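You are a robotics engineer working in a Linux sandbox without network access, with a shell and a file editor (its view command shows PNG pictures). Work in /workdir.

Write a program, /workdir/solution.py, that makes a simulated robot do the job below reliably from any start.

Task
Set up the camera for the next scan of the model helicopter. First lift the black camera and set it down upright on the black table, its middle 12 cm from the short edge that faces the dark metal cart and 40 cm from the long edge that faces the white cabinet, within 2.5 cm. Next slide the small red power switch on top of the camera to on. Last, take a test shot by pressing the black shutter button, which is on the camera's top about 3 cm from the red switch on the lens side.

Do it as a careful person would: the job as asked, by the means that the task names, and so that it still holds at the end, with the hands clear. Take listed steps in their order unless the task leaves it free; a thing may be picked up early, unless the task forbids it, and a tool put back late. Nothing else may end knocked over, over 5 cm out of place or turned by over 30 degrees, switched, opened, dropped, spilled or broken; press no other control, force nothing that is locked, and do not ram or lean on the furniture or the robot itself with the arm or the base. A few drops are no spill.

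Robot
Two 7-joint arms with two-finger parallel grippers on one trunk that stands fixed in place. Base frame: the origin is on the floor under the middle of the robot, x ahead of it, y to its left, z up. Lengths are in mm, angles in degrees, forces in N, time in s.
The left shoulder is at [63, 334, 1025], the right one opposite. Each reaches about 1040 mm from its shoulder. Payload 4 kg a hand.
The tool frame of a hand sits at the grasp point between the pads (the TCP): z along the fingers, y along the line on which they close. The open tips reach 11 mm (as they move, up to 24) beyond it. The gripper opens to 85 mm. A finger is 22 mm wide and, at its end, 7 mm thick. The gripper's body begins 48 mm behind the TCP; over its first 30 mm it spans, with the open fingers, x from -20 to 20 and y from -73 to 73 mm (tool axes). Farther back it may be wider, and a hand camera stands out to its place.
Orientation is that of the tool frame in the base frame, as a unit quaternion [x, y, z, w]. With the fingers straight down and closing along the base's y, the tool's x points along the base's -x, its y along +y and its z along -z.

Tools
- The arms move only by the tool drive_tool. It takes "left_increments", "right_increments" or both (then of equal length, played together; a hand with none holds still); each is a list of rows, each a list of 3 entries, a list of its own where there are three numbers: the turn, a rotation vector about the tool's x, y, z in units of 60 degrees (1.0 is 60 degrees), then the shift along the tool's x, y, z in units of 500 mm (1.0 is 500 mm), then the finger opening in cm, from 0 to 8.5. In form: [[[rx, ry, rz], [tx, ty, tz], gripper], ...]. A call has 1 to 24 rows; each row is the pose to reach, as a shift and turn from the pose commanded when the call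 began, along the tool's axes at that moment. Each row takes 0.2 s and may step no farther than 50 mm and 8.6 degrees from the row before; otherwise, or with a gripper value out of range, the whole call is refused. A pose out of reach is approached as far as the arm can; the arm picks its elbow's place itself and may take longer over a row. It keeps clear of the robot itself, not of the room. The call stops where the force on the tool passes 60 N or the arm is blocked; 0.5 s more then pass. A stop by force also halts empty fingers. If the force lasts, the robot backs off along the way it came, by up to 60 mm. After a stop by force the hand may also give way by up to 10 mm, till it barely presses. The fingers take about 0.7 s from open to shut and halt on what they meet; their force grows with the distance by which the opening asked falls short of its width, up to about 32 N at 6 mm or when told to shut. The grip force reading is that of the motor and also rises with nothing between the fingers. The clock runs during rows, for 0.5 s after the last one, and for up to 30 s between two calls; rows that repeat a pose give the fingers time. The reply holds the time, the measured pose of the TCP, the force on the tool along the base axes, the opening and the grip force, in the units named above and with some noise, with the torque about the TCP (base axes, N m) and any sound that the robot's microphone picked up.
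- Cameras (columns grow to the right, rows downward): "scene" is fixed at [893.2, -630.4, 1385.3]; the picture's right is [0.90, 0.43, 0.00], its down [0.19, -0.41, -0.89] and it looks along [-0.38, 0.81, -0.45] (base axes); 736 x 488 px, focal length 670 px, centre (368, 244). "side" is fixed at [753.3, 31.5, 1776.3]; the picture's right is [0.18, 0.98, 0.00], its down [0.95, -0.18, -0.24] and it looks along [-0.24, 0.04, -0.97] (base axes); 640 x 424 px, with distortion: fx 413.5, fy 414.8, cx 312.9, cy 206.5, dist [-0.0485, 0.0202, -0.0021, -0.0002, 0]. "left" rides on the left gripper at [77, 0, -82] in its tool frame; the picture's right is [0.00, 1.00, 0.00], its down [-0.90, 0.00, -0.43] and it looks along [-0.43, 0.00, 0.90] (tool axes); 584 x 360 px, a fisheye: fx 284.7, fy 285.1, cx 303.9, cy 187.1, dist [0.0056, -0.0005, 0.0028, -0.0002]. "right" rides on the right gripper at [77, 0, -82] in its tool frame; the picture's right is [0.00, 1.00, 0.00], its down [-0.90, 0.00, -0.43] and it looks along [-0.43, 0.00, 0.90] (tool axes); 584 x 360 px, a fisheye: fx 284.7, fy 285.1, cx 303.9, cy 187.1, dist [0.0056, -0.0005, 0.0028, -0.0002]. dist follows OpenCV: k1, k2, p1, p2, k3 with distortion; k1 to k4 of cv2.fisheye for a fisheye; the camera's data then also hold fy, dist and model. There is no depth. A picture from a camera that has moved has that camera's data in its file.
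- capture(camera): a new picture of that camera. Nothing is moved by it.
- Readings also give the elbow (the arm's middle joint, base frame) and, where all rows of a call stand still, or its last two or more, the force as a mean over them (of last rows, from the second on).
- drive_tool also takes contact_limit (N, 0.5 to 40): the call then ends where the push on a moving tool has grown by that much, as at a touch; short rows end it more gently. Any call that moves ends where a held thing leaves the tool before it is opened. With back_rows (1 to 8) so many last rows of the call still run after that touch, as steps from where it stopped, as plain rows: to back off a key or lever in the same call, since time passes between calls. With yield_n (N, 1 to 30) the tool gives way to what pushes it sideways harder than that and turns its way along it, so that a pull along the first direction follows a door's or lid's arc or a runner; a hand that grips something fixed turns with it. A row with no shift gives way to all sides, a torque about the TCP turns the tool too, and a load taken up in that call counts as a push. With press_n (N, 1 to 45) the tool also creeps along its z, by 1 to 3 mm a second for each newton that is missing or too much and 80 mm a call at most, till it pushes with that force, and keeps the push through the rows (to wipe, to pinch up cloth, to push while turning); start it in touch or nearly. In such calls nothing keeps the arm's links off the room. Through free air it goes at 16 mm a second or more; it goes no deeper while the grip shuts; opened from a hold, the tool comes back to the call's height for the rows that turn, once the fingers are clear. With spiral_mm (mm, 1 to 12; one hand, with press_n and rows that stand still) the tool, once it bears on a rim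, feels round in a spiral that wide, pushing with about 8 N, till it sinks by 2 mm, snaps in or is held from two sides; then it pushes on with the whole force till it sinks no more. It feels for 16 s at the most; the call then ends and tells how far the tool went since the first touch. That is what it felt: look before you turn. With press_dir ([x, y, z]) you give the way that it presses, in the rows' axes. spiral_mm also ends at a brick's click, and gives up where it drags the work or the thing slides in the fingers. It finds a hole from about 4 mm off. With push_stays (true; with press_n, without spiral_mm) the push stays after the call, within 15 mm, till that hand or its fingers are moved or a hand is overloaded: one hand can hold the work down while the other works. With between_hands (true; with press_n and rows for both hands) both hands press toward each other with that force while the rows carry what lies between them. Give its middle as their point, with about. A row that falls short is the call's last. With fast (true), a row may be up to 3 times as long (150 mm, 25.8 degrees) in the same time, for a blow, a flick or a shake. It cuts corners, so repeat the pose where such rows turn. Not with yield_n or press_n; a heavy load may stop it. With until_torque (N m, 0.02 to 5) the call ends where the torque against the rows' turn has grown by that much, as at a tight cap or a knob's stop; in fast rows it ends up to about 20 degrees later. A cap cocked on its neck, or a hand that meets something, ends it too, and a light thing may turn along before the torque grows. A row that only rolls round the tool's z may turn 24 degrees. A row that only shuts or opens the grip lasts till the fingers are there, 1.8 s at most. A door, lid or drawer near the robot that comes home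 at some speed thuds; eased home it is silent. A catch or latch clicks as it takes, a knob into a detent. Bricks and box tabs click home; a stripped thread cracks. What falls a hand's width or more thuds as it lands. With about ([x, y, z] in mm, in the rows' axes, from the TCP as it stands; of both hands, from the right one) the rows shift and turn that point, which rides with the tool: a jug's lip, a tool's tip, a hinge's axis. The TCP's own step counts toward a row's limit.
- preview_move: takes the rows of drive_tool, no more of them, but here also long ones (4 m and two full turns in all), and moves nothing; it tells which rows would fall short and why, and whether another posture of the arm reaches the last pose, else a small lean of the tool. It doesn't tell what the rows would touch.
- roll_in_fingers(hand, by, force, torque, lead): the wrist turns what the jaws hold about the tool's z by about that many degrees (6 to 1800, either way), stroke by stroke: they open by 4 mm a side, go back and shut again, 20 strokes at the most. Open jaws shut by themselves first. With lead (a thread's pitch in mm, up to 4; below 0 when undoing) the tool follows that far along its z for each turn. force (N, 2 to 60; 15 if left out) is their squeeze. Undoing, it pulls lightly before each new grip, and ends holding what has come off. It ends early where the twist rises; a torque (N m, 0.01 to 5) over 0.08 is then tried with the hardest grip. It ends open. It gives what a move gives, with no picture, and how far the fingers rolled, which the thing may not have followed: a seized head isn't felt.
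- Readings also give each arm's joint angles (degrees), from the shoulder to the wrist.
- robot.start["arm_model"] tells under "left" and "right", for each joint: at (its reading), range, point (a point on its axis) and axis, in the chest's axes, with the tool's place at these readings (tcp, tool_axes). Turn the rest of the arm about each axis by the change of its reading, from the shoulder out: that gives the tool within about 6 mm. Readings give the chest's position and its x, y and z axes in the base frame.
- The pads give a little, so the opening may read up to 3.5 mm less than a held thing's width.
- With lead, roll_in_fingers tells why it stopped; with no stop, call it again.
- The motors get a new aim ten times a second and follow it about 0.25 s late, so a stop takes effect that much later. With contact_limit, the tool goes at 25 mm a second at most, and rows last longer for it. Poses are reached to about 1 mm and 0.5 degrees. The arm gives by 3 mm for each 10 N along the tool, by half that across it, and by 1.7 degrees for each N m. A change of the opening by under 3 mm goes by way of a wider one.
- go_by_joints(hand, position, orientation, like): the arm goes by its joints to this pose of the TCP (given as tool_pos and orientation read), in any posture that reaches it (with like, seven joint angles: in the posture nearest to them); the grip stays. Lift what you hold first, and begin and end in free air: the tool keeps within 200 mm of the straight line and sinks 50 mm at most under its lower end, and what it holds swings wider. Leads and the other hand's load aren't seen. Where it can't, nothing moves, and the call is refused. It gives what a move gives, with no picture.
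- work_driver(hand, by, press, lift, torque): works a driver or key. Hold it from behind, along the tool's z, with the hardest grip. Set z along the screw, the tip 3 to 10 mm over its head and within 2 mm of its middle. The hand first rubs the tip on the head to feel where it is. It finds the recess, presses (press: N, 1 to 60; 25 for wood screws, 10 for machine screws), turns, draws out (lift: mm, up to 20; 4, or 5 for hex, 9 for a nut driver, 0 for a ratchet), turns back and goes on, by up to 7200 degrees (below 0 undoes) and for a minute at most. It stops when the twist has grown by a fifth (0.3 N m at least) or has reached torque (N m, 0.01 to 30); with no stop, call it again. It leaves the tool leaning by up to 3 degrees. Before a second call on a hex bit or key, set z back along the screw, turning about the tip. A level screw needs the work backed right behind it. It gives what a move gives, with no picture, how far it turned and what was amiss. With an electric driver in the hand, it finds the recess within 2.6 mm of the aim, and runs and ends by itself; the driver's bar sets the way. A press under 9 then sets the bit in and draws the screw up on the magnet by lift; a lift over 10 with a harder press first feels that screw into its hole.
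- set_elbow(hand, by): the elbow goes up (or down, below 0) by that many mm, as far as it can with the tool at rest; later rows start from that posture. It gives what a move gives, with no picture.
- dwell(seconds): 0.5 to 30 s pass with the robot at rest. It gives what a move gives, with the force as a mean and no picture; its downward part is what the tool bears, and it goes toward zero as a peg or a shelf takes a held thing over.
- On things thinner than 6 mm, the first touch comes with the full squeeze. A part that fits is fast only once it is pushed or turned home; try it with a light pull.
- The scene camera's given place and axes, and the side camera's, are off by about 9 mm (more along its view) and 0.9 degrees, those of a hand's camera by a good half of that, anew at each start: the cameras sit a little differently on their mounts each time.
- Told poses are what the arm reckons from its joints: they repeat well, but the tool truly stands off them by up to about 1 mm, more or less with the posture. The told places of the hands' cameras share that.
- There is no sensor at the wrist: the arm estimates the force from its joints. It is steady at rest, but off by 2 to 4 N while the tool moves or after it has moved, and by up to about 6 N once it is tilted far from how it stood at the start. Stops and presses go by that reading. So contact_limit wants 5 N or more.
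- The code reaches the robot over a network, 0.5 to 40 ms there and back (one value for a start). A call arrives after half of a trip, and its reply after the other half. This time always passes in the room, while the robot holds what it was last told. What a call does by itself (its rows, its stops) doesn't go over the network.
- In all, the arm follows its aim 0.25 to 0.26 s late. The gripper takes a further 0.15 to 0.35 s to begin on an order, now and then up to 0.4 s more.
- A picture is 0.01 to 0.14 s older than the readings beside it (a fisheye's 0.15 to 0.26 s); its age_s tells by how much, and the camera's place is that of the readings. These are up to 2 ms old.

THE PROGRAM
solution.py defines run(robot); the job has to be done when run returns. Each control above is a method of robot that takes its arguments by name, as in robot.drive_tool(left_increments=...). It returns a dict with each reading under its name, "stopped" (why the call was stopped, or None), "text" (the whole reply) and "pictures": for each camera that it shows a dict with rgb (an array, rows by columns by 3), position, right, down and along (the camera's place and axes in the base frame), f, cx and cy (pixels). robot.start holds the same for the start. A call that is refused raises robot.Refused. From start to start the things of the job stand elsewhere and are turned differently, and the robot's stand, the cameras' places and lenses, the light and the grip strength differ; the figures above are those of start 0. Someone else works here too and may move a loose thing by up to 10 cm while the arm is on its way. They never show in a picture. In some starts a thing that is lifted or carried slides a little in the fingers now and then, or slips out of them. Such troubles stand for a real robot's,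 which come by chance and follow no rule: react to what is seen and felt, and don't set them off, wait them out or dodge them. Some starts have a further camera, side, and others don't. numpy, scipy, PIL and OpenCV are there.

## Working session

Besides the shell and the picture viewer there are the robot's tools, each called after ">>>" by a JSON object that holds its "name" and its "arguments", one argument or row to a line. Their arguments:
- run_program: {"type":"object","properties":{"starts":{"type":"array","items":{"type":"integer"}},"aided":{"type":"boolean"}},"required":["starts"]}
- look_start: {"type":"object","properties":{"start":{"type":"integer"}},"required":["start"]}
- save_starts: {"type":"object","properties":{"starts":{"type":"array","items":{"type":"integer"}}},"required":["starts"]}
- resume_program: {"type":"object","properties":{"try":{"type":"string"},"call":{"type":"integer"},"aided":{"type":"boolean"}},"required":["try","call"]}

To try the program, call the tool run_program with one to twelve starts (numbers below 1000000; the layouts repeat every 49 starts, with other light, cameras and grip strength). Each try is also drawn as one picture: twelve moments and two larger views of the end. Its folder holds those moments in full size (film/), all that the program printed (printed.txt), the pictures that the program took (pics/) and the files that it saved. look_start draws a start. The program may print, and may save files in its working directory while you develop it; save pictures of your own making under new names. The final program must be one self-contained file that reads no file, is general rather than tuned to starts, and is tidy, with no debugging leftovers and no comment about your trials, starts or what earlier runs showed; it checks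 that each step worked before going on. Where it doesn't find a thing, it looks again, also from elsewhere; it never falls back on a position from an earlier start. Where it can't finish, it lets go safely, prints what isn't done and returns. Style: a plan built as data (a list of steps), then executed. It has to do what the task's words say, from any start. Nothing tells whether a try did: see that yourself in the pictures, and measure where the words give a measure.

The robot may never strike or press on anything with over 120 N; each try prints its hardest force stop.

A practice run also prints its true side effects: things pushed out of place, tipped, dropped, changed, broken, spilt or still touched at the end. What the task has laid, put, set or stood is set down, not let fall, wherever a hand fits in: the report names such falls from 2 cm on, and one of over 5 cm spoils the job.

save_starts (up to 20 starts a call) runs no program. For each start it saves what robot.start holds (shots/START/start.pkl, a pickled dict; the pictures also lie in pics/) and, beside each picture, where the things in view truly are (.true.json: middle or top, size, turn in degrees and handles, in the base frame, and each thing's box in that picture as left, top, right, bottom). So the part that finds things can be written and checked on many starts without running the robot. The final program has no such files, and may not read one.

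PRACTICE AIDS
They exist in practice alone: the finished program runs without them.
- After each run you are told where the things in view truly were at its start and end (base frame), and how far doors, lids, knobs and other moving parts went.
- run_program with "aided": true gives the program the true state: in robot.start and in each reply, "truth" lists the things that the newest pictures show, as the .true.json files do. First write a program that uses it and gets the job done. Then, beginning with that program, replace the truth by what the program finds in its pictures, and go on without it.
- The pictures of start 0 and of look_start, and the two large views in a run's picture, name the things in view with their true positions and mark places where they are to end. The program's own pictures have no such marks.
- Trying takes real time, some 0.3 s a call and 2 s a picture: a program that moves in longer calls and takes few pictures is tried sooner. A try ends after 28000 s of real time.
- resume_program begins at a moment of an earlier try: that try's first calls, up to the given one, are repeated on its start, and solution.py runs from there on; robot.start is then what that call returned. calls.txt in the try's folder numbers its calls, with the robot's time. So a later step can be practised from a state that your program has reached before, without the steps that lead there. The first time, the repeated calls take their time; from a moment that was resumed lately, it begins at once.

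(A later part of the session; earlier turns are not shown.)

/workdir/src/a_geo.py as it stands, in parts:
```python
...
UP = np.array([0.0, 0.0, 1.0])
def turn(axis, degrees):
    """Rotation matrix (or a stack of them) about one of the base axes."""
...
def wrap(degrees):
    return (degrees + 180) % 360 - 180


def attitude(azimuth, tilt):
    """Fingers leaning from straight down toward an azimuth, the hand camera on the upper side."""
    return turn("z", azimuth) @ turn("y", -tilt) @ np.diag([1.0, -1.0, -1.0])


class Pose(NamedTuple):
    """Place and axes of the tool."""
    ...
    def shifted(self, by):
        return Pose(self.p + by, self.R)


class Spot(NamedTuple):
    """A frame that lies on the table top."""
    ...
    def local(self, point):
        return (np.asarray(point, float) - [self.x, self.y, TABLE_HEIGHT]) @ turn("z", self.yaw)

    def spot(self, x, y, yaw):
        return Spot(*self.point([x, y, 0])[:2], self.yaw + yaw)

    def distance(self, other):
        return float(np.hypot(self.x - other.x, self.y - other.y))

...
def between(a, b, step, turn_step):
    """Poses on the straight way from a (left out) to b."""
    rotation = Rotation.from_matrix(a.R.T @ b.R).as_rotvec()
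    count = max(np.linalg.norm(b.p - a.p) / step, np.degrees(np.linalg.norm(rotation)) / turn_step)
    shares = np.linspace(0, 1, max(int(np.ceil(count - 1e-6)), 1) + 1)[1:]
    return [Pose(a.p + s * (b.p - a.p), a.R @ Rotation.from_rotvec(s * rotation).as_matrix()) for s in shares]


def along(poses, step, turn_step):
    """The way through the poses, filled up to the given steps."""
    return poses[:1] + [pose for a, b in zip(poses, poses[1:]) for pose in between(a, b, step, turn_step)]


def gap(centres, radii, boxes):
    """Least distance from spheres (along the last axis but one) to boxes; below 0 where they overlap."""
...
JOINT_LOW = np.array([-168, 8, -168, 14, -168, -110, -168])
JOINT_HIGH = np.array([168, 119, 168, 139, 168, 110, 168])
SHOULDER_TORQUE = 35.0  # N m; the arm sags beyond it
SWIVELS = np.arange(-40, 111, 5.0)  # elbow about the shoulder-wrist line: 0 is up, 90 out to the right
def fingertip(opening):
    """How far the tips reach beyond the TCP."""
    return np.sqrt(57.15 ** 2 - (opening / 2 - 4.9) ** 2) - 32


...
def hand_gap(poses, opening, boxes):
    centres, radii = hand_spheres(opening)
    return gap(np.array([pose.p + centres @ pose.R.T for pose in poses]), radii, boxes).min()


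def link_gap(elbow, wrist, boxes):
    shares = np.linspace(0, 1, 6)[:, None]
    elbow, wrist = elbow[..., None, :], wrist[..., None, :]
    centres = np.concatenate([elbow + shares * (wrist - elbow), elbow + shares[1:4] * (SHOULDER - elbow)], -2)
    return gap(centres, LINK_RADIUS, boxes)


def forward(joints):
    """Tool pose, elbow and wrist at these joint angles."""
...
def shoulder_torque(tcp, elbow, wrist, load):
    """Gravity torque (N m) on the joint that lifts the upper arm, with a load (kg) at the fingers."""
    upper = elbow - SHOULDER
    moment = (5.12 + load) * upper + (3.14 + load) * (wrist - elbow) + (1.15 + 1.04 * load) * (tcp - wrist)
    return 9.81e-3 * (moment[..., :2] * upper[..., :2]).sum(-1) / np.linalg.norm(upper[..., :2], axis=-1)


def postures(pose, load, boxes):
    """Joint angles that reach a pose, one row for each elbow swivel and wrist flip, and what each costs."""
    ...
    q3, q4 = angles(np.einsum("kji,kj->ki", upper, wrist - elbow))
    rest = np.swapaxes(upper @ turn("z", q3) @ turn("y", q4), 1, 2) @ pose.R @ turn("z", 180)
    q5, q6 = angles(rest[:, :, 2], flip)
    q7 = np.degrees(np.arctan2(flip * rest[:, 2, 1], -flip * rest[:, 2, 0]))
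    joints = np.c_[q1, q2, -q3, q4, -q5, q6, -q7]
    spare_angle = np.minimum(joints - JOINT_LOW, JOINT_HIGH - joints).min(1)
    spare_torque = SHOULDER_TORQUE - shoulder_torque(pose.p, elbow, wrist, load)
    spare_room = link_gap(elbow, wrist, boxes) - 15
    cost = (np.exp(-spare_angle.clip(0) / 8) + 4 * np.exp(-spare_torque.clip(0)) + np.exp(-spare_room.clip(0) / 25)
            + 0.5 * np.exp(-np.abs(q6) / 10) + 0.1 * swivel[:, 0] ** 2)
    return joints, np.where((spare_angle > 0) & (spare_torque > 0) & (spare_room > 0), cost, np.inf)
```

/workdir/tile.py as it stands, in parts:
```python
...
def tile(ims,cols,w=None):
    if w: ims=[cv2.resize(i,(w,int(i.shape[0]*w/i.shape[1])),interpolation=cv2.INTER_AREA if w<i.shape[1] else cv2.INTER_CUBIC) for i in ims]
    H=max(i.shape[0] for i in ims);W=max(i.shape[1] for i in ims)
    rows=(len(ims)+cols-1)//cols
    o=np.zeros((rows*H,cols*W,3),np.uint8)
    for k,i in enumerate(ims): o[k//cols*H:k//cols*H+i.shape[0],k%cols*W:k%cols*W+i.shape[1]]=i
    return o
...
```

```bash
cd /workdir && sed -i 's/SHOULDER_TORQUE = 35.0/SHOULDER_TORQUE = 34.8/' src/a_geo.py && cat >> src/a_geo.py <<'EOF'


def posture_path(poses, loads, boxes, joints_now):
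    """The cheapest smooth run of joint angles through the poses, or None."""
    joints, total = postures(poses[0], loads[0], boxes)
    total = total + np.abs(joints - joints_now).max(1) / 60
    layers, parents = [joints], []
    for pose, load in zip(poses[1:], loads[1:]):
        joints, cost = postures(pose, load, boxes)
        change = np.abs(joints[:, None] - layers[-1][None]) / JOINT_STEP
        options = np.where(change.max(2) < 1, total + 2 * (change ** 2).sum(2), np.inf)
        total = options.min(1) + cost
        if not np.isfinite(total).any():
            return None
        layers.append(joints)
        parents.append(options.argmin(1))
    if not np.isfinite(total).any():
        return None
    picks = [total.argmin()]
    for parent in reversed(parents):
        picks.append(parent[picks[-1]])
    return [layer[pick] for layer, pick in zip(layers, reversed(picks))]


def joint_line(a, b, step):
    return list(np.linspace(a, b, max(int(np.ceil(np.abs(b - a).max() / step)), 1) + 1)[1:])


def transfer(start, end, opening, boxes):
    """Joint waypoints from one posture to another that keep clear of the boxes, or None."""
    def room(line):
        poses, elbows, wrists = zip(*map(forward, line))
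        return min(hand_gap(poses, opening, boxes), link_gap(np.array(elbows), np.array(wrists), boxes).min())

    needed = min(40, room([start, end]) - 8)
    ways = [[start, end]]
    for shoulder, elbow in ((15, 0), (15, 20), (30, 0), (30, 30), (45, 20), (45, 50)):
        def raised(joints):
            return np.clip(joints - [0, shoulder, 0, elbow, 0, 0, 0], JOINT_LOW, JOINT_HIGH)
        ways += [[start, raised((start + end) / 2), end], [start, raised(start), raised(end), end]]
    for way in ways:
        if room([joints for a, b in zip(way, way[1:]) for joints in joint_line(a, b, 5)]) >= needed:
            return [joints for a, b in zip(way, way[1:]) for joints in joint_line(a, b, 45)]
    return None
EOF
sed -i 's/^SHOULDER_TORQUE = /JOINT_STEP = np.array([16, 16, 20, 20, 35, 20, 35])  # the most from one waypoint to the next\nSHOULDER_TORQUE = /' src/a_geo.py
cat > src/b_things.py <<'EOF'
# ---------------------------------------------------------------- the shapes of the things

# The camera's frame: origin on the table under its middle, x along the lens, y to its left.
CAMERA_MASS = 0.97
CAMERA_LOW_PARTS = [
    (-63, -5, -33, 64, 0, 88),  # body
    (-67, -11, -7, 35, 88, 108),  # viewfinder hump
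    (-54, -28, 41, 67, 88, 98),  # mode dial
    (-57, 6, -80, -33, 0, 83),  # battery lid
    (-5, 48, -18, 46, 18, 82),  # lens
]
CAMERA_FRONT_PARTS = [
    (48, 68, -30, 58, 6, 94),  # hood
    (66, 88, -21, 49, 94, 190),  # raised lens flap
]
CAMERA_PARTS = CAMERA_LOW_PARTS + CAMERA_FRONT_PARTS
CAMERA_SKIN = np.array([
    point for part in CAMERA_PARTS
    for point in product(*(np.linspace(low, high, int((high - low) / 25) + 2) for low, high in zip(part[::2], part[1::2])))
    if point[2] > 30])
HUMP_X, HUMP_WIDTH = -39.0, 56.0
SHOE = np.array([-37.0, 14.0, 108.0])
SWITCH_OFF = np.array([-53.0, -22.0, 94.0])
SWITCH_TRAVEL = 10.0
BUTTON = np.array([-17.0, -21.3, 91.0])

# The frame of the rotor blade that overhangs the table: origin under its tip, x toward the hub.
BLADE_HEIGHT = 158.0
BLADE_PARTS = [(0, 70, -17, 17, 150, 166), (70, 315, -26, 26, 150, 170)]
EOF
cat > src/c_plan.py <<'EOF'
# ---------------------------------------------------------------- planning the camera's moves

OPEN = 76.0
HOVER = 235.0  # fingertip height that clears everything in the working area
LANE = 72.0  # distance from the short edge at which the camera passes the blade
GOAL_YAWS = (-20, -27, -34, -41)  # lens directions, from the table's x, that leave the switch facing the arm
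STAGING_YAW = -35
STAGING_XS = (190, 150, 230, 110)


class Grip(NamedTuple):
    """A pinch on front and back of the viewfinder hump, from the camera's right (1) or left (-1)."""
    side: int
    tilt: float

    def pose(self, camera, lift=0.0):
        axes = attitude(camera.yaw + 90 * self.side, self.tilt)
        lean = np.sin(np.radians(self.tilt))
        tips = camera.point([HUMP_X, 8 + 8 * self.side * lean, 90 + 11 * lean + lift])
        return Pose(tips - fingertip(HUMP_WIDTH) * axes[:, 2], axes)


GRIPS = [Grip(1, tilt) for tilt in (0, 15, 30, 45, 60, 78)] + [Grip(-1, tilt) for tilt in (0, 15, 30, 45, 60)]


class Move(NamedTuple):
    """One pick and set-down. Each leg is a list of (pose, joint angles)."""
    grip: Grip
    target: Spot
    way_in: list
    carry: list
    way_out: list


def ways_out(pose, camera, opening, boxes):
    """Ways from a pose at the camera up to hovering height, as (clearance, corner poses), the roomiest first."""
    boxes = np.r_[boxes, camera.boxes(CAMERA_FRONT_PARTS)]
    back, lean = -pose.R[:, 2], np.hypot(*pose.R[:2, 2])
    sidesteps = [np.zeros(3)] + [turn("z", heading) @ [70, 0, 0] for heading in (-90, -135, 180, -45, 0)]
    ways = []
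    for first, sidestep in product((60 * back + 25 * lean * UP, 60 * back, 25 * back + 20 * lean * UP), sidesteps):
        corners = [pose, pose.shifted(first), pose.shifted(first + sidestep)]
        corners.append(corners[-1].shifted((TABLE_HEIGHT + HOVER + 15 - corners[-1].p[2]) * UP))
        room = hand_gap(along(corners, 15, 90), opening, boxes)
        if np.isfinite(postures(corners[-1], 0, boxes)[1]).any():
            away = hand_gap(along(corners[1:], 15, 90), opening, boxes)
            ways.append((min(room, 25) + min(away, 40) / 2 - 0.2 * len(ways), room, corners))
    return [way[1:] for way in sorted(ways, key=lambda way: -way[0])]


def carry_ways(start, target, table):
    """Candidate tracks of the carried camera, each a list of spots."""
    (x0, y0, _), (x1, _, _) = table.local(start.point([0, 0, 0])), table.local(target.point([0, 0, 0]))
    swing = wrap(target.yaw - start.yaw)
    for yaw in [start.yaw + swing] + [start.yaw + swing - np.sign(swing) * 360] * int(abs(swing) > 80):
        end = target._replace(yaw=yaw)

        def at(x, y, heading):
            return table.spot(x, y, 0)._replace(yaw=heading)
        yield [start, end]
        yield [start, end._replace(yaw=start.yaw), end]
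        yield [start, start._replace(yaw=yaw), end]
        yield [start, at(x0, LANE, start.yaw), at(x1 + (x0 - x1) / 5, LANE, yaw), end]
        yield [start, at(x1, y0, start.yaw), end._replace(yaw=start.yaw), end]


def fill_track(track):
    spots = track[:1]
    for a, b in zip(track, track[1:]):
        count = int(np.ceil(max(a.distance(b) / 40, abs(b.yaw - a.yaw) / 15)))
        spots += [Spot(*values) for values in np.linspace(a, b, count + 1)[1:]]
    return spots


def plan_move(camera, choices, room, joints_now, margin):
    """The best workable move among the choices of (grip, target) that keeps the margin, or None."""
    boxes = room.boxes()
    raised = room.boxes(table=False)

    @lru_cache(maxsize=None)
    def exit_from(grip, spot):
        pose = grip.pose(spot)
        if np.isfinite(postures(grip.pose(spot, 20), CAMERA_MASS, boxes)[1]).any():
            if hand_gap([pose], OPEN, raised) >= margin:
                return next(iter(ways_out(pose, spot, OPEN, raised)), (-np.inf, None))
        return -np.inf, None

    options = []
    for grip, target in choices:
        if exit_from(grip, camera)[0] < margin or exit_from(grip, target)[0] < margin:
            continue
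        ends = min(exit_from(grip, camera)[0], exit_from(grip, target)[0])
        strain = sum(postures(grip.pose(spot, 20), CAMERA_MASS, boxes)[1].min() for spot in (camera, target))
        for track, lift in product(carry_ways(camera, target, room.table), (35, 18)):
            spots = fill_track(track)
            lifts = [lift] * len(spots) + [15]
            poses = [grip.pose(spot, height) for spot, height in zip(spots + spots[-1:], lifts)]
            skin = np.array([spot.point(CAMERA_SKIN + lift * UP) for spot in spots])
            clear = min(ends, hand_gap(poses, HUMP_WIDTH, raised), gap(skin, 3, raised).min())
            if clear >= margin:
                options.append((min(clear, 30) + lift / 2 - 4 * strain - 0.4 * len(spots), grip, target, poses))
    for _, grip, target, carry in sorted(options, key=lambda option: -option[0])[:60]:
        way_in = along(exit_from(grip, camera)[1][::-1], 60, 90)
        way_out = along(exit_from(grip, target)[1], 60, 90)
        poses = way_in + carry + way_out
        loads = [0] * (len(way_in) - 1) + [CAMERA_MASS] * (len(carry) + 2) + [0] * (len(way_out) - 1)
        path = posture_path(poses, loads, boxes, joints_now)
        if path is not None:
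            legs = list(zip(poses, path))
            return Move(grip, target, legs[:len(way_in)], legs[len(way_in):-len(way_out)], legs[-len(way_out):])
    return None


def plan_next_move(camera, room, joints_now):
    """A move to the goal if there is one, else to a staging place near the robot for a new grip."""
    goals = [room.goal(yaw) for yaw in GOAL_YAWS]
    staged = [room.table.spot(x, LANE, STAGING_YAW) for x in STAGING_XS]
    stages = [[(grip, goal) for grip in GRIPS if grip.side == 1 and grip.tilt >= 60 for goal in goals]]
    for yaws in ([staged[0].yaw], [camera.yaw + swing for swing in (0, -30, 30)]):
        targets = [spot._replace(yaw=yaw) for spot in staged for yaw in yaws]
        stages.append([(grip, target) for grip in GRIPS for target in targets
                       if camera.distance(target) > 30 or abs(wrap(camera.yaw - target.yaw)) > 35])
    for margin, choices in product((12, 3), stages):
        move = plan_move(camera, choices, room, joints_now, margin)
        if move:
            return move
    return None
EOF
cat > src/head.py <<'EOF'
from functools import lru_cache
from itertools import product
from typing import NamedTuple
import cv2
import numpy as np
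from scipy.spatial.transform import Rotation
TABLE_HEIGHT = 750.0
EOF
cat > p2.py <<'EOF'
import sys,time,json,glob
for f in ('head','a_geo','b_things','c_plan'): exec(open(f'src/{f}.py').read())
np.set_printoptions(precision=1, suppress=True, linewidth=200)
class Room:
    def __init__(s,table): s.table=table; s.blade=table.spot(298,157,63)
    def goal(s,yaw): return s.table.spot(432,116,yaw)
    def boxes(s,table=True):
        b=[s.blade.boxes(BLADE_PARTS),s.table.boxes([(150,670,278,640,0,48),(120,780,330,640,0,280)])]
        if table: b+=[s.table.boxes([(0,835,0,1970,-40,0),(-500,1000,-1500,-540,-750,320)]),Spot(0,0,0).boxes([(-200,60,-120,700,-750,1200)])]
        return np.vstack(b)
def known():
    for s in range(30):
        T={}
        for f in glob.glob(f'shots/{s}/pics/*.true.json'):
            for t in json.load(open(f))['things']: T[t['name']]=t
        c=T['camera'];tb=T['black table']['top']
        yield s,Spot(round(tb[0]-417.5,-1),tb[1]-985,0),Spot(c['centre'][0],c['centre'][1],wrap(c['yaw']-90))
def rand(n,seed,move=0):
    g=np.random.default_rng(seed); k=0
    while k<n:
        t=Spot(g.choice([350,400,450]),g.choice([-150,-100,-50]),0); x,y=g.uniform(60,305),g.uniform(57,162)
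        if move:
            a=g.uniform(0,6.28); r=g.uniform(30,100); x+=r*np.cos(a); y+=r*np.sin(a)
            if x<50 or y<50: continue
        c=t.spot(x,y,g.uniform(-180,180))
        if gap(c.point(CAMERA_SKIN),0,Room(t).boxes(False))<5: continue
        yield k,t,c; k+=1
if __name__=='__main__':
  src=known() if len(sys.argv)<2 else rand(int(sys.argv[1]),int(sys.argv[2]),int(sys.argv[3]))
  for s,table,cam in src:
    room=Room(table); q=np.array([20,20,0,90,0,60,-30.]); out=[]; t0=time.time(); c=cam; ok=False
    for k in range(5):
        m=plan_next_move(c,room,q)
        if m is None: out.append('NONE'); break
        tr=transfer(q,m.way_in[0][1],OPEN,np.r_[room.boxes(),c.boxes(CAMERA_PARTS)])
        B=room.boxes(False)
        cl=min(hand_gap([p for p,_ in m.way_in+m.way_out],OPEN,B),hand_gap([p for p,_ in m.carry],56,B))
        tq=max(shoulder_torque(p.p,*forward(j)[1:],.97) for p,j in m.carry)
        out.append('%d/%d->(%.0f,%.0f) n%d lift%.0f cl%.0f tq%.1f tr%s'%(*m.grip,table.local(m.target.point([0,0,0]))[0],m.target.yaw,len(m.carry),m.carry[0][0].p[2]-m.way_in[-1][0].p[2],cl,tq,len(tr) if tr else None))
        c=m.target; q=m.way_out[-1][1]
        if c.distance(room.goal(0))<1: ok=True; break
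    print(s,table[:2],table.local(cam.point([0,0,0]))[:2].round(),round(cam.yaw),' | '.join(out),'%.1fs'%(time.time()-t0),'' if ok else 'FAIL',flush=True)
EOF
python3 p2.py | sed 's/np.int64//g;s/np.float64//g'
```

```text
0 (400.0, -100.0) [259. 147.] -18 1/78->(432,-41) n10 lift35 cl9 tq32.4 tr3 5.9s 
1 (450.0, -50.0) [252. 140.] -79 1/78->(432,-41) n10 lift18 cl13 tq34.5 tr4 0.2s 
2 (400.0, -50.0) [94. 80.] -53 1/15->(150,-35) n4 lift35 cl117 tq27.3 tr1 | 1/60->(432,-20) n10 lift18 cl29 tq34.0 tr2 1.9s 
3 (350.0, -100.0) [104. 124.] -86 1/60->(432,-20) n13 lift18 cl29 tq33.2 tr3 0.5s 
4 (400.0, -150.0) [142.  79.] -76 1/0->(150,-35) n5 lift35 cl51 tq28.0 tr1 | 1/60->(432,-20) n10 lift18 cl29 tq32.3 tr4 2.8s 
5 (400.0, -100.0) [ 75. 154.] 17 1/60->(432,-20) n16 lift18 cl29 tq33.2 tr3 0.5s 
6 (400.0, -150.0) [151. 158.] -97 1/78->(432,-27) n13 lift18 cl28 tq33.4 tr6 0.5s 
7 (350.0, -100.0) [281. 121.] -116 1/78->(432,-34) n12 lift18 cl10 tq33.4 tr4 1.8s 
8 (450.0, -100.0) [303.  59.] -101 1/78->(432,-41) n10 lift18 cl9 tq33.9 tr4 1.3s 
9 (350.0, -100.0) [99. 76.] -141 1/60->(432,-20) n14 lift18 cl29 tq33.2 tr4 0.8s 
10 (450.0, -100.0) [239. 108.] 154 -1/15->(110,-35) n15 lift35 cl37 tq34.3 tr2 | 1/78->(432,-34) n11 lift35 cl17 tq34.2 tr6 0.6s 
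11 (350.0, -50.0) [264. 106.] 14 NONE 13.7s FAIL
12 (400.0, -150.0) [165. 147.] -154 1/15->(190,-35) n10 lift35 cl29 tq32.7 tr2 | 1/60->(432,-20) n9 lift18 cl29 tq32.7 tr2 2.8s 
13 (450.0, -100.0) [235. 139.] 69 -1/15->(110,-35) n13 lift35 cl47 tq33.2 tr2 | 1/78->(432,-34) n11 lift35 cl17 tq34.2 tr6 1.0s 
14 (350.0, -100.0) [101. 127.] -63 1/0->(150,-35) n4 lift35 cl90 tq27.0 tr1 | 1/0->(190,-35) n3 lift35 cl55 tq27.8 tr1 | 1/0->(150,-35) n3 lift35 cl55 tq27.7 tr1 | 1/0->(190,-35) n3 lift35 cl55 tq27.8 tr1 | 1/0->(150,-35) n3 lift35 cl55 tq27.7 tr1 10.0s FAIL
15 (400.0, -150.0) [199.  85.] -157 -1/15->(110,-35) n11 lift35 cl32 tq31.5 tr4 | 1/0->(150,-35) n3 lift35 cl92 tq26.5 tr6 | 1/60->(432,-20) n10 lift18 cl29 tq32.3 tr4 3.7s 
16 (400.0, -100.0) [140.  57.] 97 1/0->(150,-35) n11 lift35 cl92 tq27.7 tr4 | 1/60->(432,-20) n10 lift18 cl29 tq33.2 tr3 2.9s 
17 (400.0, -150.0) [234. 143.] 166 -1/15->(110,-35) n16 lift18 cl28 tq33.0 tr3 | 1/0->(150,-35) n3 lift35 cl92 tq25.8 tr4 | 1/60->(432,-20) n10 lift18 cl29 tq32.3 tr3 4.1s 
18 (450.0, -100.0) [ 71. 115.] 158 1/0->(110,-35) n14 lift35 cl100 tq31.1 tr3 | 1/78->(432,-34) n11 lift35 cl17 tq34.2 tr5 2.1s 
19 (400.0, -100.0) [274. 144.] -109 1/78->(432,-20) n13 lift18 cl16 tq34.0 tr4 0.7s 
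20 (400.0, -100.0) [242. 137.] -60 1/78->(432,-27) n10 lift18 cl28 tq33.4 tr3 0.5s 
21 (400.0, -50.0) [212. 128.] 108 -1/15->(110,-35) n12 lift35 cl58 tq31.1 tr4 | 1/0->(150,-35) n3 lift35 cl92 tq30.0 tr6 | 1/60->(432,-20) n10 lift18 cl29 tq34.0 tr5 3.8s 
22 (350.0, -100.0) [167. 115.] -76 1/60->(432,-20) n12 lift18 cl29 tq33.2 tr4 0.8s 
23 (450.0, -100.0) [258.  76.] 114 -1/15->(110,-35) n16 lift35 cl81 tq33.2 tr1 | 1/78->(432,-34) n11 lift35 cl17 tq34.2 tr6 0.8s 
24 (400.0, -50.0) [178.  66.] 173 -1/15->(110,-35) n13 lift35 cl61 tq33.2 tr4 | 1/0->(150,-35) n3 lift35 cl92 tq30.0 tr6 | 1/60->(432,-20) n10 lift18 cl29 tq34.0 tr5 4.4s 
25 (400.0, -50.0) [ 91. 113.] -13 1/60->(432,-20) n14 lift18 cl29 tq34.0 tr3 0.7s 
26 (450.0, -50.0) [105. 104.] -119 1/78->(432,-41) n12 lift18 cl13 tq34.5 tr4 0.4s 
27 (400.0, -50.0) [144. 136.] -68 1/60->(432,-20) n12 lift18 cl29 tq34.4 tr4 0.7s 
28 (400.0, -150.0) [280. 114.] 5 1/78->(432,-34) n10 lift35 cl17 tq32.0 tr4 0.7s 
29 (450.0, -100.0) [103.  94.] -66 1/78->(432,-34) n12 lift35 cl17 tq34.2 tr4 0.5s 
```

```bash
cd /workdir && cat > p3.py <<'EOF'
import sys; sys.argv=sys.argv[:1]; __name__='x'; exec(open('p2.py').read())
K={s:(t,c) for s,t,c in known()}
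t,c=K[11]; room=Room(t); B=room.boxes(False); print(gap(c.point(CAMERA_SKIN),0,B))
for g in GRIPS:
    P=g.pose(c); w=ways_out(P,c,OPEN,B)
    print(g,round(hand_gap([P],OPEN,B)),round(hand_gap([g.pose(c,18)],56,B)),w and round(w[0][0]),postures(g.pose(c,20),.97,room.boxes())[1].min())
for cx,cy in product((350,400,450),(-150,-100,-50)):
    room=Room(Spot(cx,cy,0)); row=[]
    for x in (110,150,190,230,260):
        c=room.table.spot(x,LANE,-35); t0=time.time()
        m=plan_move(c,[(g,room.goal(y)) for g in GRIPS[4:6] for y in GOAL_YAWS],room,np.array([20,20,0,90,0,60,-30.]),12)
        row.append('%s %.1f'%(m and (m.grip.tilt,float(m.target.yaw)),time.time()-t0))
    print(cx,cy,row)
room=Room(Spot(350,-100,0)); c=room.table.spot(190,LANE,-35)
for g in GRIPS[4:6]:
    P=g.pose(c); w=ways_out(P,c,OPEN,room.boxes(False))[0]
    for p in along(w[1],60,90):
        J,C=postures(p,0,room.boxes()); print(g,p.p,J[C.argmin()],C.min().round(1),[(int(s)) for s,ok in zip(np.tile(SWIVELS,2),np.isfinite(C)) if ok])
EOF
python3 p3.py
```

```text
0.0
Grip(side=1, tilt=0) 29 34 29 0.2996924568199185
Grip(side=1, tilt=15) 39 44 34 0.0868161199158991
Grip(side=1, tilt=30) 48 52 34 0.04545815257061375
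Grip(side=1, tilt=45) 57 54 34 0.03265260207674557
Grip(side=1, tilt=60) 59 54 32 0.030086147800795042
Grip(side=1, tilt=78) 61 55 23 0.03998030673329735
Grip(side=-1, tilt=0) 29 34 29 0.2996924568199185
Grip(side=-1, tilt=15) 16 23 16 0.9844643019309478
Grip(side=-1, tilt=30) 3 13 3 inf
Grip(side=-1, tilt=45) -4 8 [] inf
Grip(side=-1, tilt=60) -59 -58 [] inf
350 -150 ['None 0.0', 'None 0.0', 'None 1.0', '(60, -20.0) 0.8', '(60, -20.0) 0.6']
350 -100 ['None 0.0', 'None 0.0', 'None 0.6', '(60, -20.0) 0.5', '(60, -20.0) 0.5']
350 -50 ['None 0.0', 'None 0.3', '(60, -20.0) 0.5', '(60, -20.0) 0.5', '(60, -20.0) 0.5']
400 -150 ['None 0.0', '(60, -20.0) 0.5', '(60, -20.0) 0.5', '(60, -20.0) 0.5', '(60, -20.0) 0.5']
400 -100 ['None 0.2', '(60, -20.0) 0.5', '(60, -20.0) 0.5', '(60, -20.0) 0.5', '(60, -20.0) 0.5']
400 -50 ['None 0.3', '(60, -20.0) 0.5', '(60, -20.0) 0.5', '(78, -27.0) 0.5', '(78, -27.0) 0.6']
450 -150 ['(60, -34.0) 0.6', '(78, -27.0) 0.4', '(78, -27.0) 0.4', '(78, -34.0) 0.4', '(78, -34.0) 0.4']
450 -100 ['(78, -34.0) 0.3', '(78, -34.0) 0.3', '(78, -34.0) 0.3', '(78, -34.0) 0.3', '(78, -34.0) 0.3']
450 -50 ['(78, -34.0) 0.2', '(78, -34.0) 0.2', '(78, -34.0) 0.2', '(78, -34.0) 0.2', '(78, -34.0) 0.2']
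Grip(side=1, tilt=60) [506.5  -7.8 859.7] [ 14.   44.1  -7.2 132.8  34.6 -54.4   2.6] 0.5 [-40, -35, -30, -25, -20, -15, 15, 20, 25, 30, 35, 60, 65, 70, 75, 80, 85, 90, 95, 100, 105, 110, -40, -35, -30, -25, -20, -15, -10, -5, 0, 5, 10, 15, 20, 25, 30, 35, 40, 45, 50, 55, 60, 65, 70, 75, 80, 85, 90, 95, 100, 105, 110]
Grip(side=1, tilt=60) [491.6 -29.1 885.5] [ 16.3  38.7   0.  136.5  40.6 -56.3  -3.6] 0.7 [-40, -35, -30, -25, -20, -15, -10, 20, 25, 30, 35, 60, 65, 70, 75, 80, 85, 90, 95, 100, 105, 110, -40, -35, -30, -25, -20, -15, -10, -5, 0, 5, 10, 15, 20, 25, 30, 35, 40, 45, 50, 55, 60, 65, 70, 75, 80, 85, 90, 95, 100, 105, 110]
Grip(side=1, tilt=60) [476.7 -50.3 911.3] [  52.9   48.3   58.4  139.6 -124.2   86.2  147.3] inf []
Grip(side=1, tilt=60) [476.7 -50.3 911.3] [  52.9   48.3   58.4  139.6 -124.2   86.2  147.3] inf []
Grip(side=1, tilt=60) [476.7 -50.3 955.7] [  12.9   24.1   -0.   137.8 -128.    47.5  163.6] 0.9 [-40, -35, -30, -25, -20, -15, -10, -5, 0, 25, 30, 50, 55, 60, 65, 70, 75, 80, 85, 90, 95, 100, 105, 110, -40, -35, -30, -25, -20, -15, -10, -5, 0, 5, 10, 15, 20, 25, 30, 35, 40, 45, 50, 55, 60, 65, 70, 75, 80, 85, 90, 95, 100, 105, 110]
Grip(side=1, tilt=60) [ 476.7  -50.3 1000. ] [  12.9   16.1    0.   134.8 -118.6   41.5  150.4] 0.6 [-40, -35, -30, -25, -20, -15, -10, -5, 0, 5, 10, 15, 30, 45, 50, 55, 60, 65, 70, 75, 80, 85, 90, 95, 100, 105, 110, -40, -35, -30, -25, -20, -15, -10, -5, 0, 5, 10, 15, 20, 25, 30, 35, 40, 45, 50, 55, 60, 65, 70, 75, 80, 85, 90, 95, 100, 105, 110]
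Grip(side=1, tilt=78) [505.8  -8.9 855. ] [ 15.   62.4  -0.  134.5  38.9 -91.1  10.7] 0.6 [-30, 5, 10, 15, 20, 25, 30, 35, 40, 45, 50, 55, 60, 65, 70, 75, 80, -30, -25, -20, -15, -10, -5, 0, 5, 10, 15, 20, 25, 30, 35, 40, 45, 50, 55, 60, 65, 70, 75, 80, 85, 90, 95, 100, 105, 110]
Grip(side=1, tilt=78) [488.9 -32.9 873.4] [  41.4   70.7   40.2  139.4 -145.1  118.1  161.5] inf []
Grip(side=1, tilt=78) [472.1 -57.  891.9] [  36.8   68.7   41.5  143.9 -137.   121.6  167.4] inf []
Grip(side=1, tilt=78) [496.8 -81.7 891.9] [  31.4   67.3   42.4  139.8 -131.9  119.   167.4] inf []
Grip(side=1, tilt=78) [ 521.6 -106.5  891.9] [ -4.9  55.1   0.  135.2  58.4 -83.3   9. ] 0.6 [10, 15, 20, 25, 30, 35, 40, 45, 50, 55, -30, -25, -20, -15, -10, -5, 0, 5, 10, 15, 20, 25, 30, 35, 40, 45, 50, 55]
Grip(side=1, tilt=78) [ 521.6 -106.5  946. ] [ -4.9  44.6   0.  136.6  59.7 -78.6   1.1] 0.7 [-35, -30, 20, 25, 30, 35, 40, 45, 50, 55, 60, 65, -35, -30, -25, -20, -15, -10, -5, 0, 5, 10, 15, 20, 25, 30, 35, 40, 45, 50, 55, 60, 65]
Grip(side=1, tilt=78) [ 521.6 -106.5 1000. ] [ -4.9  34.    0.  136.2  62.1 -73.2  -8.9] 0.7 [-40, -35, -30, -25, -20, -15, -10, 35, 40, 45, 50, 55, 60, 65, -40, -35, -30, -25, -20, -15, -10, -5, 0, 5, 10, 15, 20, 25, 30, 35, 40, 45, 50, 55, 60, 65, 70, 75]
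```

```bash
cd /workdir && python3 - <<'EOF'
s=open('src/c_plan.py').read()
s=s.replace('''def ways_out(pose, camera, opening, boxes):
    """Ways from a pose at the camera up to hovering height, as (clearance, corner poses), the roomiest first."""
    boxes = np.r_[boxes, camera.boxes(CAMERA_FRONT_PARTS)]
''','''def way_out(pose, camera, opening, room):
    """The roomiest reachable way from a pose at the camera up to hovering height: (clearance, poses)."""
    boxes = np.r_[room.obstacles, camera.boxes(CAMERA_FRONT_PARTS)]
''')
s=s.replace('''        room = hand_gap(along(corners, 15, 90), opening, boxes)
        if np.isfinite(postures(corners[-1], 0, boxes)[1]).any():
            away = hand_gap(along(corners[1:], 15, 90), opening, boxes)
            ways.append((min(room, 25) + min(away, 40) / 2 - 0.2 * len(ways), room, corners))
    return [way[1:] for way in sorted(ways, key=lambda way: -way[0])]
''','''        near, away = (hand_gap(along(part, 15), opening, boxes) for part in (corners[:2], corners[1:]))
        ways.append((min(near, away, 25) + min(away, 40) / 2 - 0.2 * len(ways), min(near, away), corners))
    for _, clear, corners in sorted(ways, key=lambda way: -way[0]):
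        if all(np.isfinite(strain(corner, 0, room)) for corner in corners):
            return clear, along(corners, 70)
    return -np.inf, None
''')
i=s.index('def plan_move')
s=s[:i]+'''def plan_move(camera, choices, room, joints_now, margin):
    """The best workable move among the choices of (grip, target) that keeps the margin, or None."""
    @lru_cache(maxsize=None)
    def access(grip, spot):
        effort = strain(grip.pose(spot, 20), CAMERA_MASS, room)
        if np.isfinite(effort) and hand_gap([grip.pose(spot)], OPEN, room.obstacles) >= margin:
            return (*way_out(grip.pose(spot), spot, OPEN, room), effort)
        return -np.inf, None, effort

    standing = gap(camera.point(CAMERA_SKIN), 3, room.obstacles)
    options = []
    for grip, target in choices:
        if access(grip, camera)[0] < margin or access(grip, target)[0] < margin:
            continue
        (clear_in, way_in, effort_in), (clear_out, retreat, effort_out) = access(grip, camera), access(grip, target)
        for track, lift in product(carry_ways(camera, target, room.table), LIFTS):
            spots = fill_track(track)
            carry = [grip.pose(spot, lift) for spot in spots] + [grip.pose(target, LIFTS[-1])]
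            skin = gap(np.array([spot.point(CAMERA_SKIN + lift * UP) for spot in spots]), 3, room.obstacles)
            clear = min(clear_in, clear_out, hand_gap(carry, HUMP_WIDTH, room.obstacles), *skin[1:])
            if clear >= margin and skin[0] >= min(margin, standing - 2):
                merit = min(clear, 28) + lift / 2 - 8 * (effort_in + effort_out) - 0.4 * len(spots)
                options.append((merit, grip, target, way_in[::-1], carry, retreat))
    for _, grip, target, way_in, carry, retreat in sorted(options, key=lambda option: -option[0])[:60]:
        poses = way_in + carry + retreat
        loads = [0] * (len(way_in) - 1) + [CAMERA_MASS] * (len(carry) + 2) + [0] * (len(retreat) - 1)
        path = posture_path(poses, loads, room.all_boxes, joints_now)
        if path is not None:
            legs = list(zip(poses, path))
            return Move(grip, target, legs[:len(way_in)], legs[len(way_in):-len(retreat)], legs[-len(retreat):])
    return None


def plan_next_move(camera, room, joints_now):
    """A move to the goal if there is one, else to a staging place near the robot for a new grip."""
    to_goal = [(grip, room.goal(yaw)) for grip in GRIPS if grip.side == 1 and grip.tilt >= 60 for yaw in GOAL_YAWS]
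    places = [room.table.spot(x, LANE, STAGING_YAW) for x in STAGING_XS]

    def stages(margin):
        yield to_goal
        yield product(GRIPS, [place for place in places if plan_move(place, to_goal, room, joints_now, margin)])
        yield product(GRIPS, [place._replace(yaw=camera.yaw + swing) for place in places for swing in (0, -45, 45)
                              if camera.distance(place) > 60])

    for margin in MARGINS:
        for choices in stages(margin):
            move = plan_move(camera, choices, room, joints_now, margin)
            if move:
                return move
    return None
'''
s=s.replace('STAGING_XS = (190, 150, 230, 110)','STAGING_XS = (110, 150, 190, 230)\nLIFTS = (35, 18)\nMARGINS = (12, 3)')
s=s.replace('def way_out(','''def strain(pose, load, room):
    """How awkward the easiest posture for a pose is; infinite where there is none."""
    return postures(pose, load, room.all_boxes)[1].min()


def way_out(''')
open('src/c_plan.py','w').write(s)
s=open('src/a_geo.py').read()
s=s.replace('def along(poses, step, turn_step):','def along(poses, step, turn_step=15):')
s=s.replace('count = max(np.linalg.norm(b.p - a.p) / step, np.degrees(np.linalg.norm(rotation)) / turn_step)\n    shares = np.linspace(0, 1, max(int(np.ceil(count - 1e-6)), 1) + 1)[1:]','count = max(np.linalg.norm(b.p - a.p) / step, np.degrees(np.linalg.norm(rotation)) / turn_step)\n    shares = np.linspace(0, 1, int(np.ceil(count - 1e-6)) + 1)[1:]')
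open('src/a_geo.py','w').write(s)
s=open('p2.py').read()
s=s.replace("s.blade=table.spot(298,157,63)","s.blade=table.spot(298,157,63); s.obstacles=s.boxes(False); s.all_boxes=s.boxes()")
open('p2.py','w').write(s)
EOF
python3 p2.py | sed 's/np.int64//g;s/np.float64//g'
```

```text
0 (400.0, -100.0) [259. 147.] -18 1/78->(432,-27) n10 lift18 cl28 tq32.6 tr3 0.3s 
1 (450.0, -50.0) [252. 140.] -79 1/78->(432,-41) n10 lift18 cl13 tq34.4 tr4 0.1s 
2 (400.0, -50.0) [94. 80.] -53 1/60->(432,-34) n13 lift35 cl12 tq32.7 tr5 0.2s 
3 (350.0, -100.0) [104. 124.] -86 1/60->(432,-20) n13 lift18 cl29 tq33.2 tr3 0.3s 
4 (400.0, -150.0) [142.  79.] -76 1/60->(432,-20) n11 lift18 cl29 tq34.1 tr4 0.5s 
5 (400.0, -100.0) [ 75. 154.] 17 1/60->(432,-20) n16 lift18 cl29 tq33.2 tr3 0.5s 
6 (400.0, -150.0) [151. 158.] -97 1/78->(432,-27) n13 lift18 cl28 tq33.4 tr6 0.4s 
7 (350.0, -100.0) [281. 121.] -116 1/78->(432,-34) n12 lift18 cl10 tq33.4 tr4 1.8s 
8 (450.0, -100.0) [303.  59.] -101 1/78->(432,-41) n10 lift18 cl9 tq33.9 tr4 1.7s 
9 (350.0, -100.0) [99. 76.] -141 1/60->(432,-20) n14 lift18 cl29 tq33.2 tr4 0.6s 
10 (450.0, -100.0) [239. 108.] 154 -1/60->(190,154) n4 lift35 cl68 tq31.4 tr3 | 1/0->(110,-35) n14 lift35 cl56 tq33.9 tr4 | 1/78->(432,-34) n11 lift35 cl17 tq34.2 tr4 5.8s 
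11 (350.0, -50.0) [264. 106.] 14 NONE 9.8s FAIL
12 (400.0, -150.0) [165. 147.] -154 1/15->(190,-35) n10 lift35 cl29 tq32.7 tr2 | 1/60->(432,-20) n9 lift18 cl29 tq32.7 tr2 2.5s 
13 (450.0, -100.0) [235. 139.] 69 -1/45->(150,69) n5 lift35 cl55 tq31.5 tr2 | 1/0->(110,-35) n9 lift35 cl130 tq28.9 tr6 | 1/78->(432,-34) n11 lift35 cl17 tq34.2 tr5 6.5s 
14 (350.0, -100.0) [101. 127.] -63 1/0->(190,-35) n5 lift35 cl55 tq27.8 tr1 | 1/60->(432,-20) n9 lift18 cl29 tq33.2 tr4 2.1s 
15 (400.0, -150.0) [199.  85.] -157 -1/15->(150,-35) n13 lift35 cl35 tq32.2 tr4 | 1/60->(432,-20) n10 lift18 cl29 tq32.3 tr4 2.6s 
16 (400.0, -100.0) [140.  57.] 97 1/0->(150,-35) n11 lift35 cl92 tq27.7 tr4 | 1/60->(432,-20) n10 lift18 cl29 tq33.2 tr3 2.0s 
17 (400.0, -150.0) [234. 143.] 166 -1/15->(150,-35) n16 lift35 cl24 tq32.6 tr4 | 1/60->(432,-20) n10 lift18 cl29 tq32.3 tr4 2.0s 
18 (450.0, -100.0) [ 71. 115.] 158 1/0->(110,-35) n14 lift35 cl100 tq31.1 tr3 | 1/78->(432,-34) n11 lift35 cl17 tq34.2 tr5 2.1s 
19 (400.0, -100.0) [274. 144.] -109 1/78->(432,-20) n13 lift18 cl16 tq34.0 tr4 0.4s 
20 (400.0, -100.0) [242. 137.] -60 1/78->(432,-27) n10 lift18 cl28 tq33.4 tr3 0.3s 
21 (400.0, -50.0) [212. 128.] 108 1/0->(110,-35) n12 lift35 cl67 tq33.5 tr5 | 1/60->(432,-34) n11 lift35 cl13 tq32.7 tr5 2.4s 
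22 (350.0, -100.0) [167. 115.] -76 1/60->(432,-20) n12 lift18 cl29 tq33.2 tr4 0.3s 
23 (450.0, -100.0) [258.  76.] 114 -1/60->(150,159) n5 lift35 cl90 tq28.3 tr2 | 1/0->(110,-35) n14 lift35 cl74 tq32.5 tr4 | 1/78->(432,-34) n11 lift35 cl17 tq34.2 tr4 6.6s 
24 (400.0, -50.0) [178.  66.] 173 1/0->(110,-35) n13 lift35 cl60 tq32.5 tr3 | 1/60->(432,-34) n11 lift35 cl13 tq32.7 tr5 2.7s 
25 (400.0, -50.0) [ 91. 113.] -13 1/78->(432,-27) n14 lift18 cl28 tq32.9 tr4 0.3s 
26 (450.0, -50.0) [105. 104.] -119 1/78->(432,-41) n12 lift18 cl13 tq34.4 tr4 0.2s 
27 (400.0, -50.0) [144. 136.] -68 1/78->(432,-27) n12 lift18 cl28 tq33.6 tr4 0.4s 
28 (400.0, -150.0) [280. 114.] 5 1/78->(432,-20) n10 lift35 cl32 tq32.3 tr4 0.4s 
29 (450.0, -100.0) [103.  94.] -66 1/78->(432,-34) n12 lift35 cl17 tq34.2 tr4 0.2s 
```

```bash
cd /workdir && python3 - <<'EOF'
s=open('src/c_plan.py').read()
s=s.replace('skin[0] >= min(margin, standing - 2)','skin[0] >= min(margin, standing - 10)')
s=s.replace('''    for _, grip, target, way_in, carry, retreat in sorted(options, key=lambda option: -option[0])[:60]:
''','''    best, best_merit = None, -np.inf
    for merit, grip, target, way_in, carry, retreat in sorted(options, key=lambda option: -option[0])[:80]:
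        if merit < best_merit + 5:
            break
''')
s=s.replace('''        path = posture_path(poses, loads, room.all_boxes, joints_now)
        if path is not None:
            legs = list(zip(poses, path))
            return Move(grip, target, legs[:len(way_in)], legs[len(way_in):-len(retreat)], legs[-len(retreat):])
    return None
''','''        legs, worst = posture_path(poses, loads, room.all_boxes, joints_now)
        if merit - 6 * worst > best_merit:
            best_merit = merit - 6 * worst
            best = Move(grip, target, legs[:len(way_in)], legs[len(way_in):-len(retreat)], legs[-len(retreat):])
    return best
''')
s=s.replace('- 8 * (effort_in + effort_out)','- 3 * (effort_in + effort_out)')
open('src/c_plan.py','w').write(s)
s=open('src/a_geo.py').read()
i=s.index('def posture_path'); j=s.index('def joint_line')
s=s[:i]+'''def posture_path(poses, loads, boxes, joints_now):
    """The cheapest smooth run of postures through the poses: a list of (pose, joint angles), and its worst cost."""
    layers, parents, total = [], [], None
    for pose, load in zip(poses, loads):
        joints, cost = postures(pose, load, boxes)
        if layers:
            change = np.abs(joints[:, None] - layers[-1][0][None]) / JOINT_STEP
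            options = np.where(change.max(2) < 1, total + 2 * (change ** 2).sum(2), np.inf)
            parents.append(options.argmin(1))
            total = options.min(1) + cost
        else:
            total = cost + np.abs(joints - joints_now).max(1) / 60
        if not np.isfinite(total).any():
            return None, np.inf
        layers.append((joints, cost))
    picks = [total.argmin()]
    for parent in reversed(parents):
        picks.insert(0, parent[picks[0]])
    return ([(pose, joints[pick]) for pose, (joints, _), pick in zip(poses, layers, picks)],
            max(cost[pick] for (_, cost), pick in zip(layers, picks)))


'''+s[j:]
s=s.replace('4 * np.exp(-spare_torque.clip(0))','6 * np.exp(-spare_torque.clip(0))')
open('src/a_geo.py','w').write(s)
EOF
python3 p2.py | sed 's/np.int64//g;s/np.float64//g'; (python3 p2.py 70 1 0 > v/r1.txt & python3 p2.py 50 2 1 > v/r2.txt; wait); grep -c . v/r1.txt v/r2.txt; grep -h 'FAIL\|trNone' v/r1.txt v/r2.txt | sed 's/np.int64//g;s/np.float64//g'
```

```text
0 (400.0, -100.0) [259. 147.] -18 1/78->(432,-27) n10 lift18 cl28 tq32.2 tr3 0.3s 
1 (450.0, -50.0) [252. 140.] -79 1/78->(432,-41) n10 lift18 cl13 tq34.2 tr4 0.2s 
2 (400.0, -50.0) [94. 80.] -53 1/60->(432,-34) n13 lift35 cl12 tq32.7 tr5 0.3s 
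3 (350.0, -100.0) [104. 124.] -86 1/60->(432,-20) n13 lift18 cl29 tq32.9 tr4 0.2s 
4 (400.0, -150.0) [142.  79.] -76 1/60->(432,-20) n11 lift35 cl27 tq32.0 tr5 0.5s 
5 (400.0, -100.0) [ 75. 154.] 17 1/60->(432,-20) n16 lift18 cl29 tq33.1 tr3 0.4s 
6 (400.0, -150.0) [151. 158.] -97 1/78->(432,-27) n13 lift18 cl28 tq33.0 tr6 0.5s 
7 (350.0, -100.0) [281. 121.] -116 1/78->(432,-34) n12 lift18 cl10 tq33.2 tr4 2.1s 
8 (450.0, -100.0) [303.  59.] -101 1/78->(432,-41) n10 lift18 cl9 tq33.7 tr4 2.3s 
9 (350.0, -100.0) [99. 76.] -141 1/60->(432,-20) n14 lift18 cl29 tq33.2 tr4 0.6s 
10 (450.0, -100.0) [239. 108.] 154 -1/60->(190,154) n4 lift35 cl68 tq31.0 tr3 | 1/0->(110,-35) n15 lift35 cl96 tq33.8 tr3 | 1/78->(432,-34) n14 lift35 cl15 tq32.9 tr4 7.2s 
11 (350.0, -50.0) [264. 106.] 14 1/78->(432,-27) n7 lift18 cl24 tq31.8 tr4 0.3s 
12 (400.0, -150.0) [165. 147.] -154 1/15->(150,-35) n10 lift35 cl29 tq32.7 tr2 | 1/60->(432,-20) n10 lift18 cl29 tq32.2 tr2 2.1s 
13 (450.0, -100.0) [235. 139.] 69 -1/45->(150,69) n5 lift35 cl55 tq31.5 tr2 | 1/0->(110,-35) n9 lift35 cl130 tq28.9 tr6 | 1/78->(432,-34) n14 lift35 cl15 tq33.1 tr4 6.9s 
14 (350.0, -100.0) [101. 127.] -63 1/0->(190,-35) n5 lift35 cl55 tq27.8 tr1 | 1/60->(432,-20) n9 lift18 cl29 tq30.3 tr3 2.3s 
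15 (400.0, -150.0) [199.  85.] -157 -1/15->(150,-35) n13 lift35 cl35 tq31.0 tr4 | 1/60->(432,-20) n10 lift18 cl29 tq32.2 tr4 3.4s 
16 (400.0, -100.0) [140.  57.] 97 1/0->(150,-35) n11 lift35 cl92 tq27.7 tr4 | 1/60->(432,-20) n10 lift18 cl29 tq33.1 tr3 2.9s 
17 (400.0, -150.0) [234. 143.] 166 -1/15->(150,-35) n16 lift35 cl24 tq32.6 tr4 | 1/60->(432,-20) n10 lift18 cl29 tq32.2 tr4 3.0s 
18 (450.0, -100.0) [ 71. 115.] 158 1/0->(110,-35) n14 lift35 cl100 tq31.1 tr3 | 1/78->(432,-34) n14 lift35 cl15 tq33.1 tr5 4.0s 
19 (400.0, -100.0) [274. 144.] -109 1/78->(432,-20) n13 lift18 cl16 tq33.7 tr4 0.7s 
20 (400.0, -100.0) [242. 137.] -60 1/78->(432,-27) n10 lift18 cl28 tq33.0 tr3 0.5s 
21 (400.0, -50.0) [212. 128.] 108 1/0->(110,-35) n12 lift35 cl67 tq33.5 tr5 | 1/60->(432,-34) n11 lift35 cl13 tq32.7 tr5 5.5s 
22 (350.0, -100.0) [167. 115.] -76 1/60->(432,-20) n12 lift18 cl29 tq32.9 tr4 0.5s 
23 (450.0, -100.0) [258.  76.] 114 -1/30->(190,114) n4 lift35 cl90 tq30.8 tr1 | 1/0->(110,-35) n12 lift35 cl119 tq32.1 tr3 | 1/78->(432,-34) n14 lift35 cl15 tq32.9 tr4 8.3s 
24 (400.0, -50.0) [178.  66.] 173 1/0->(110,-35) n13 lift35 cl60 tq32.4 tr3 | 1/60->(432,-34) n11 lift35 cl13 tq32.7 tr5 3.9s 
25 (400.0, -50.0) [ 91. 113.] -13 1/78->(432,-34) n14 lift35 cl16 tq32.5 tr4 0.5s 
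26 (450.0, -50.0) [105. 104.] -119 1/78->(432,-41) n12 lift18 cl13 tq34.4 tr4 0.3s 
27 (400.0, -50.0) [144. 136.] -68 1/78->(432,-27) n12 lift35 cl23 tq33.2 tr4 0.6s 
28 (400.0, -150.0) [280. 114.] 5 1/78->(432,-20) n10 lift35 cl32 tq32.0 tr4 0.4s 
29 (450.0, -100.0) [103.  94.] -66 1/78->(432,-34) n12 lift35 cl17 tq33.9 tr4 0.5s 
v/r1.txt:70
v/r2.txt:50
7 ((450), (-150)) [298. 111.] -138 NONE 5.1s FAIL
13 ((450), (-150)) [257.  77.] -151 NONE 3.9s FAIL
28 ((450), (-150)) [247. 130.] -134 NONE 4.9s FAIL
59 ((450), (-50)) [219. 121.] -168 NONE 3.9s FAIL
65 ((400), (-100)) [274. 101.] -150 NONE 2.0s FAIL
66 ((450), (-50)) [212.  69.] -139 NONE 3.7s FAIL
13 ((450), (-50)) [327.  52.] -149 NONE 4.0s FAIL
15 ((450), (-100)) [326.  88.] 168 NONE 3.9s FAIL
19 ((350), (-100)) [312. 109.] -110 NONE 3.8s FAIL
36 ((450), (-100)) [296.  83.] -133 NONE 3.8s FAIL
```

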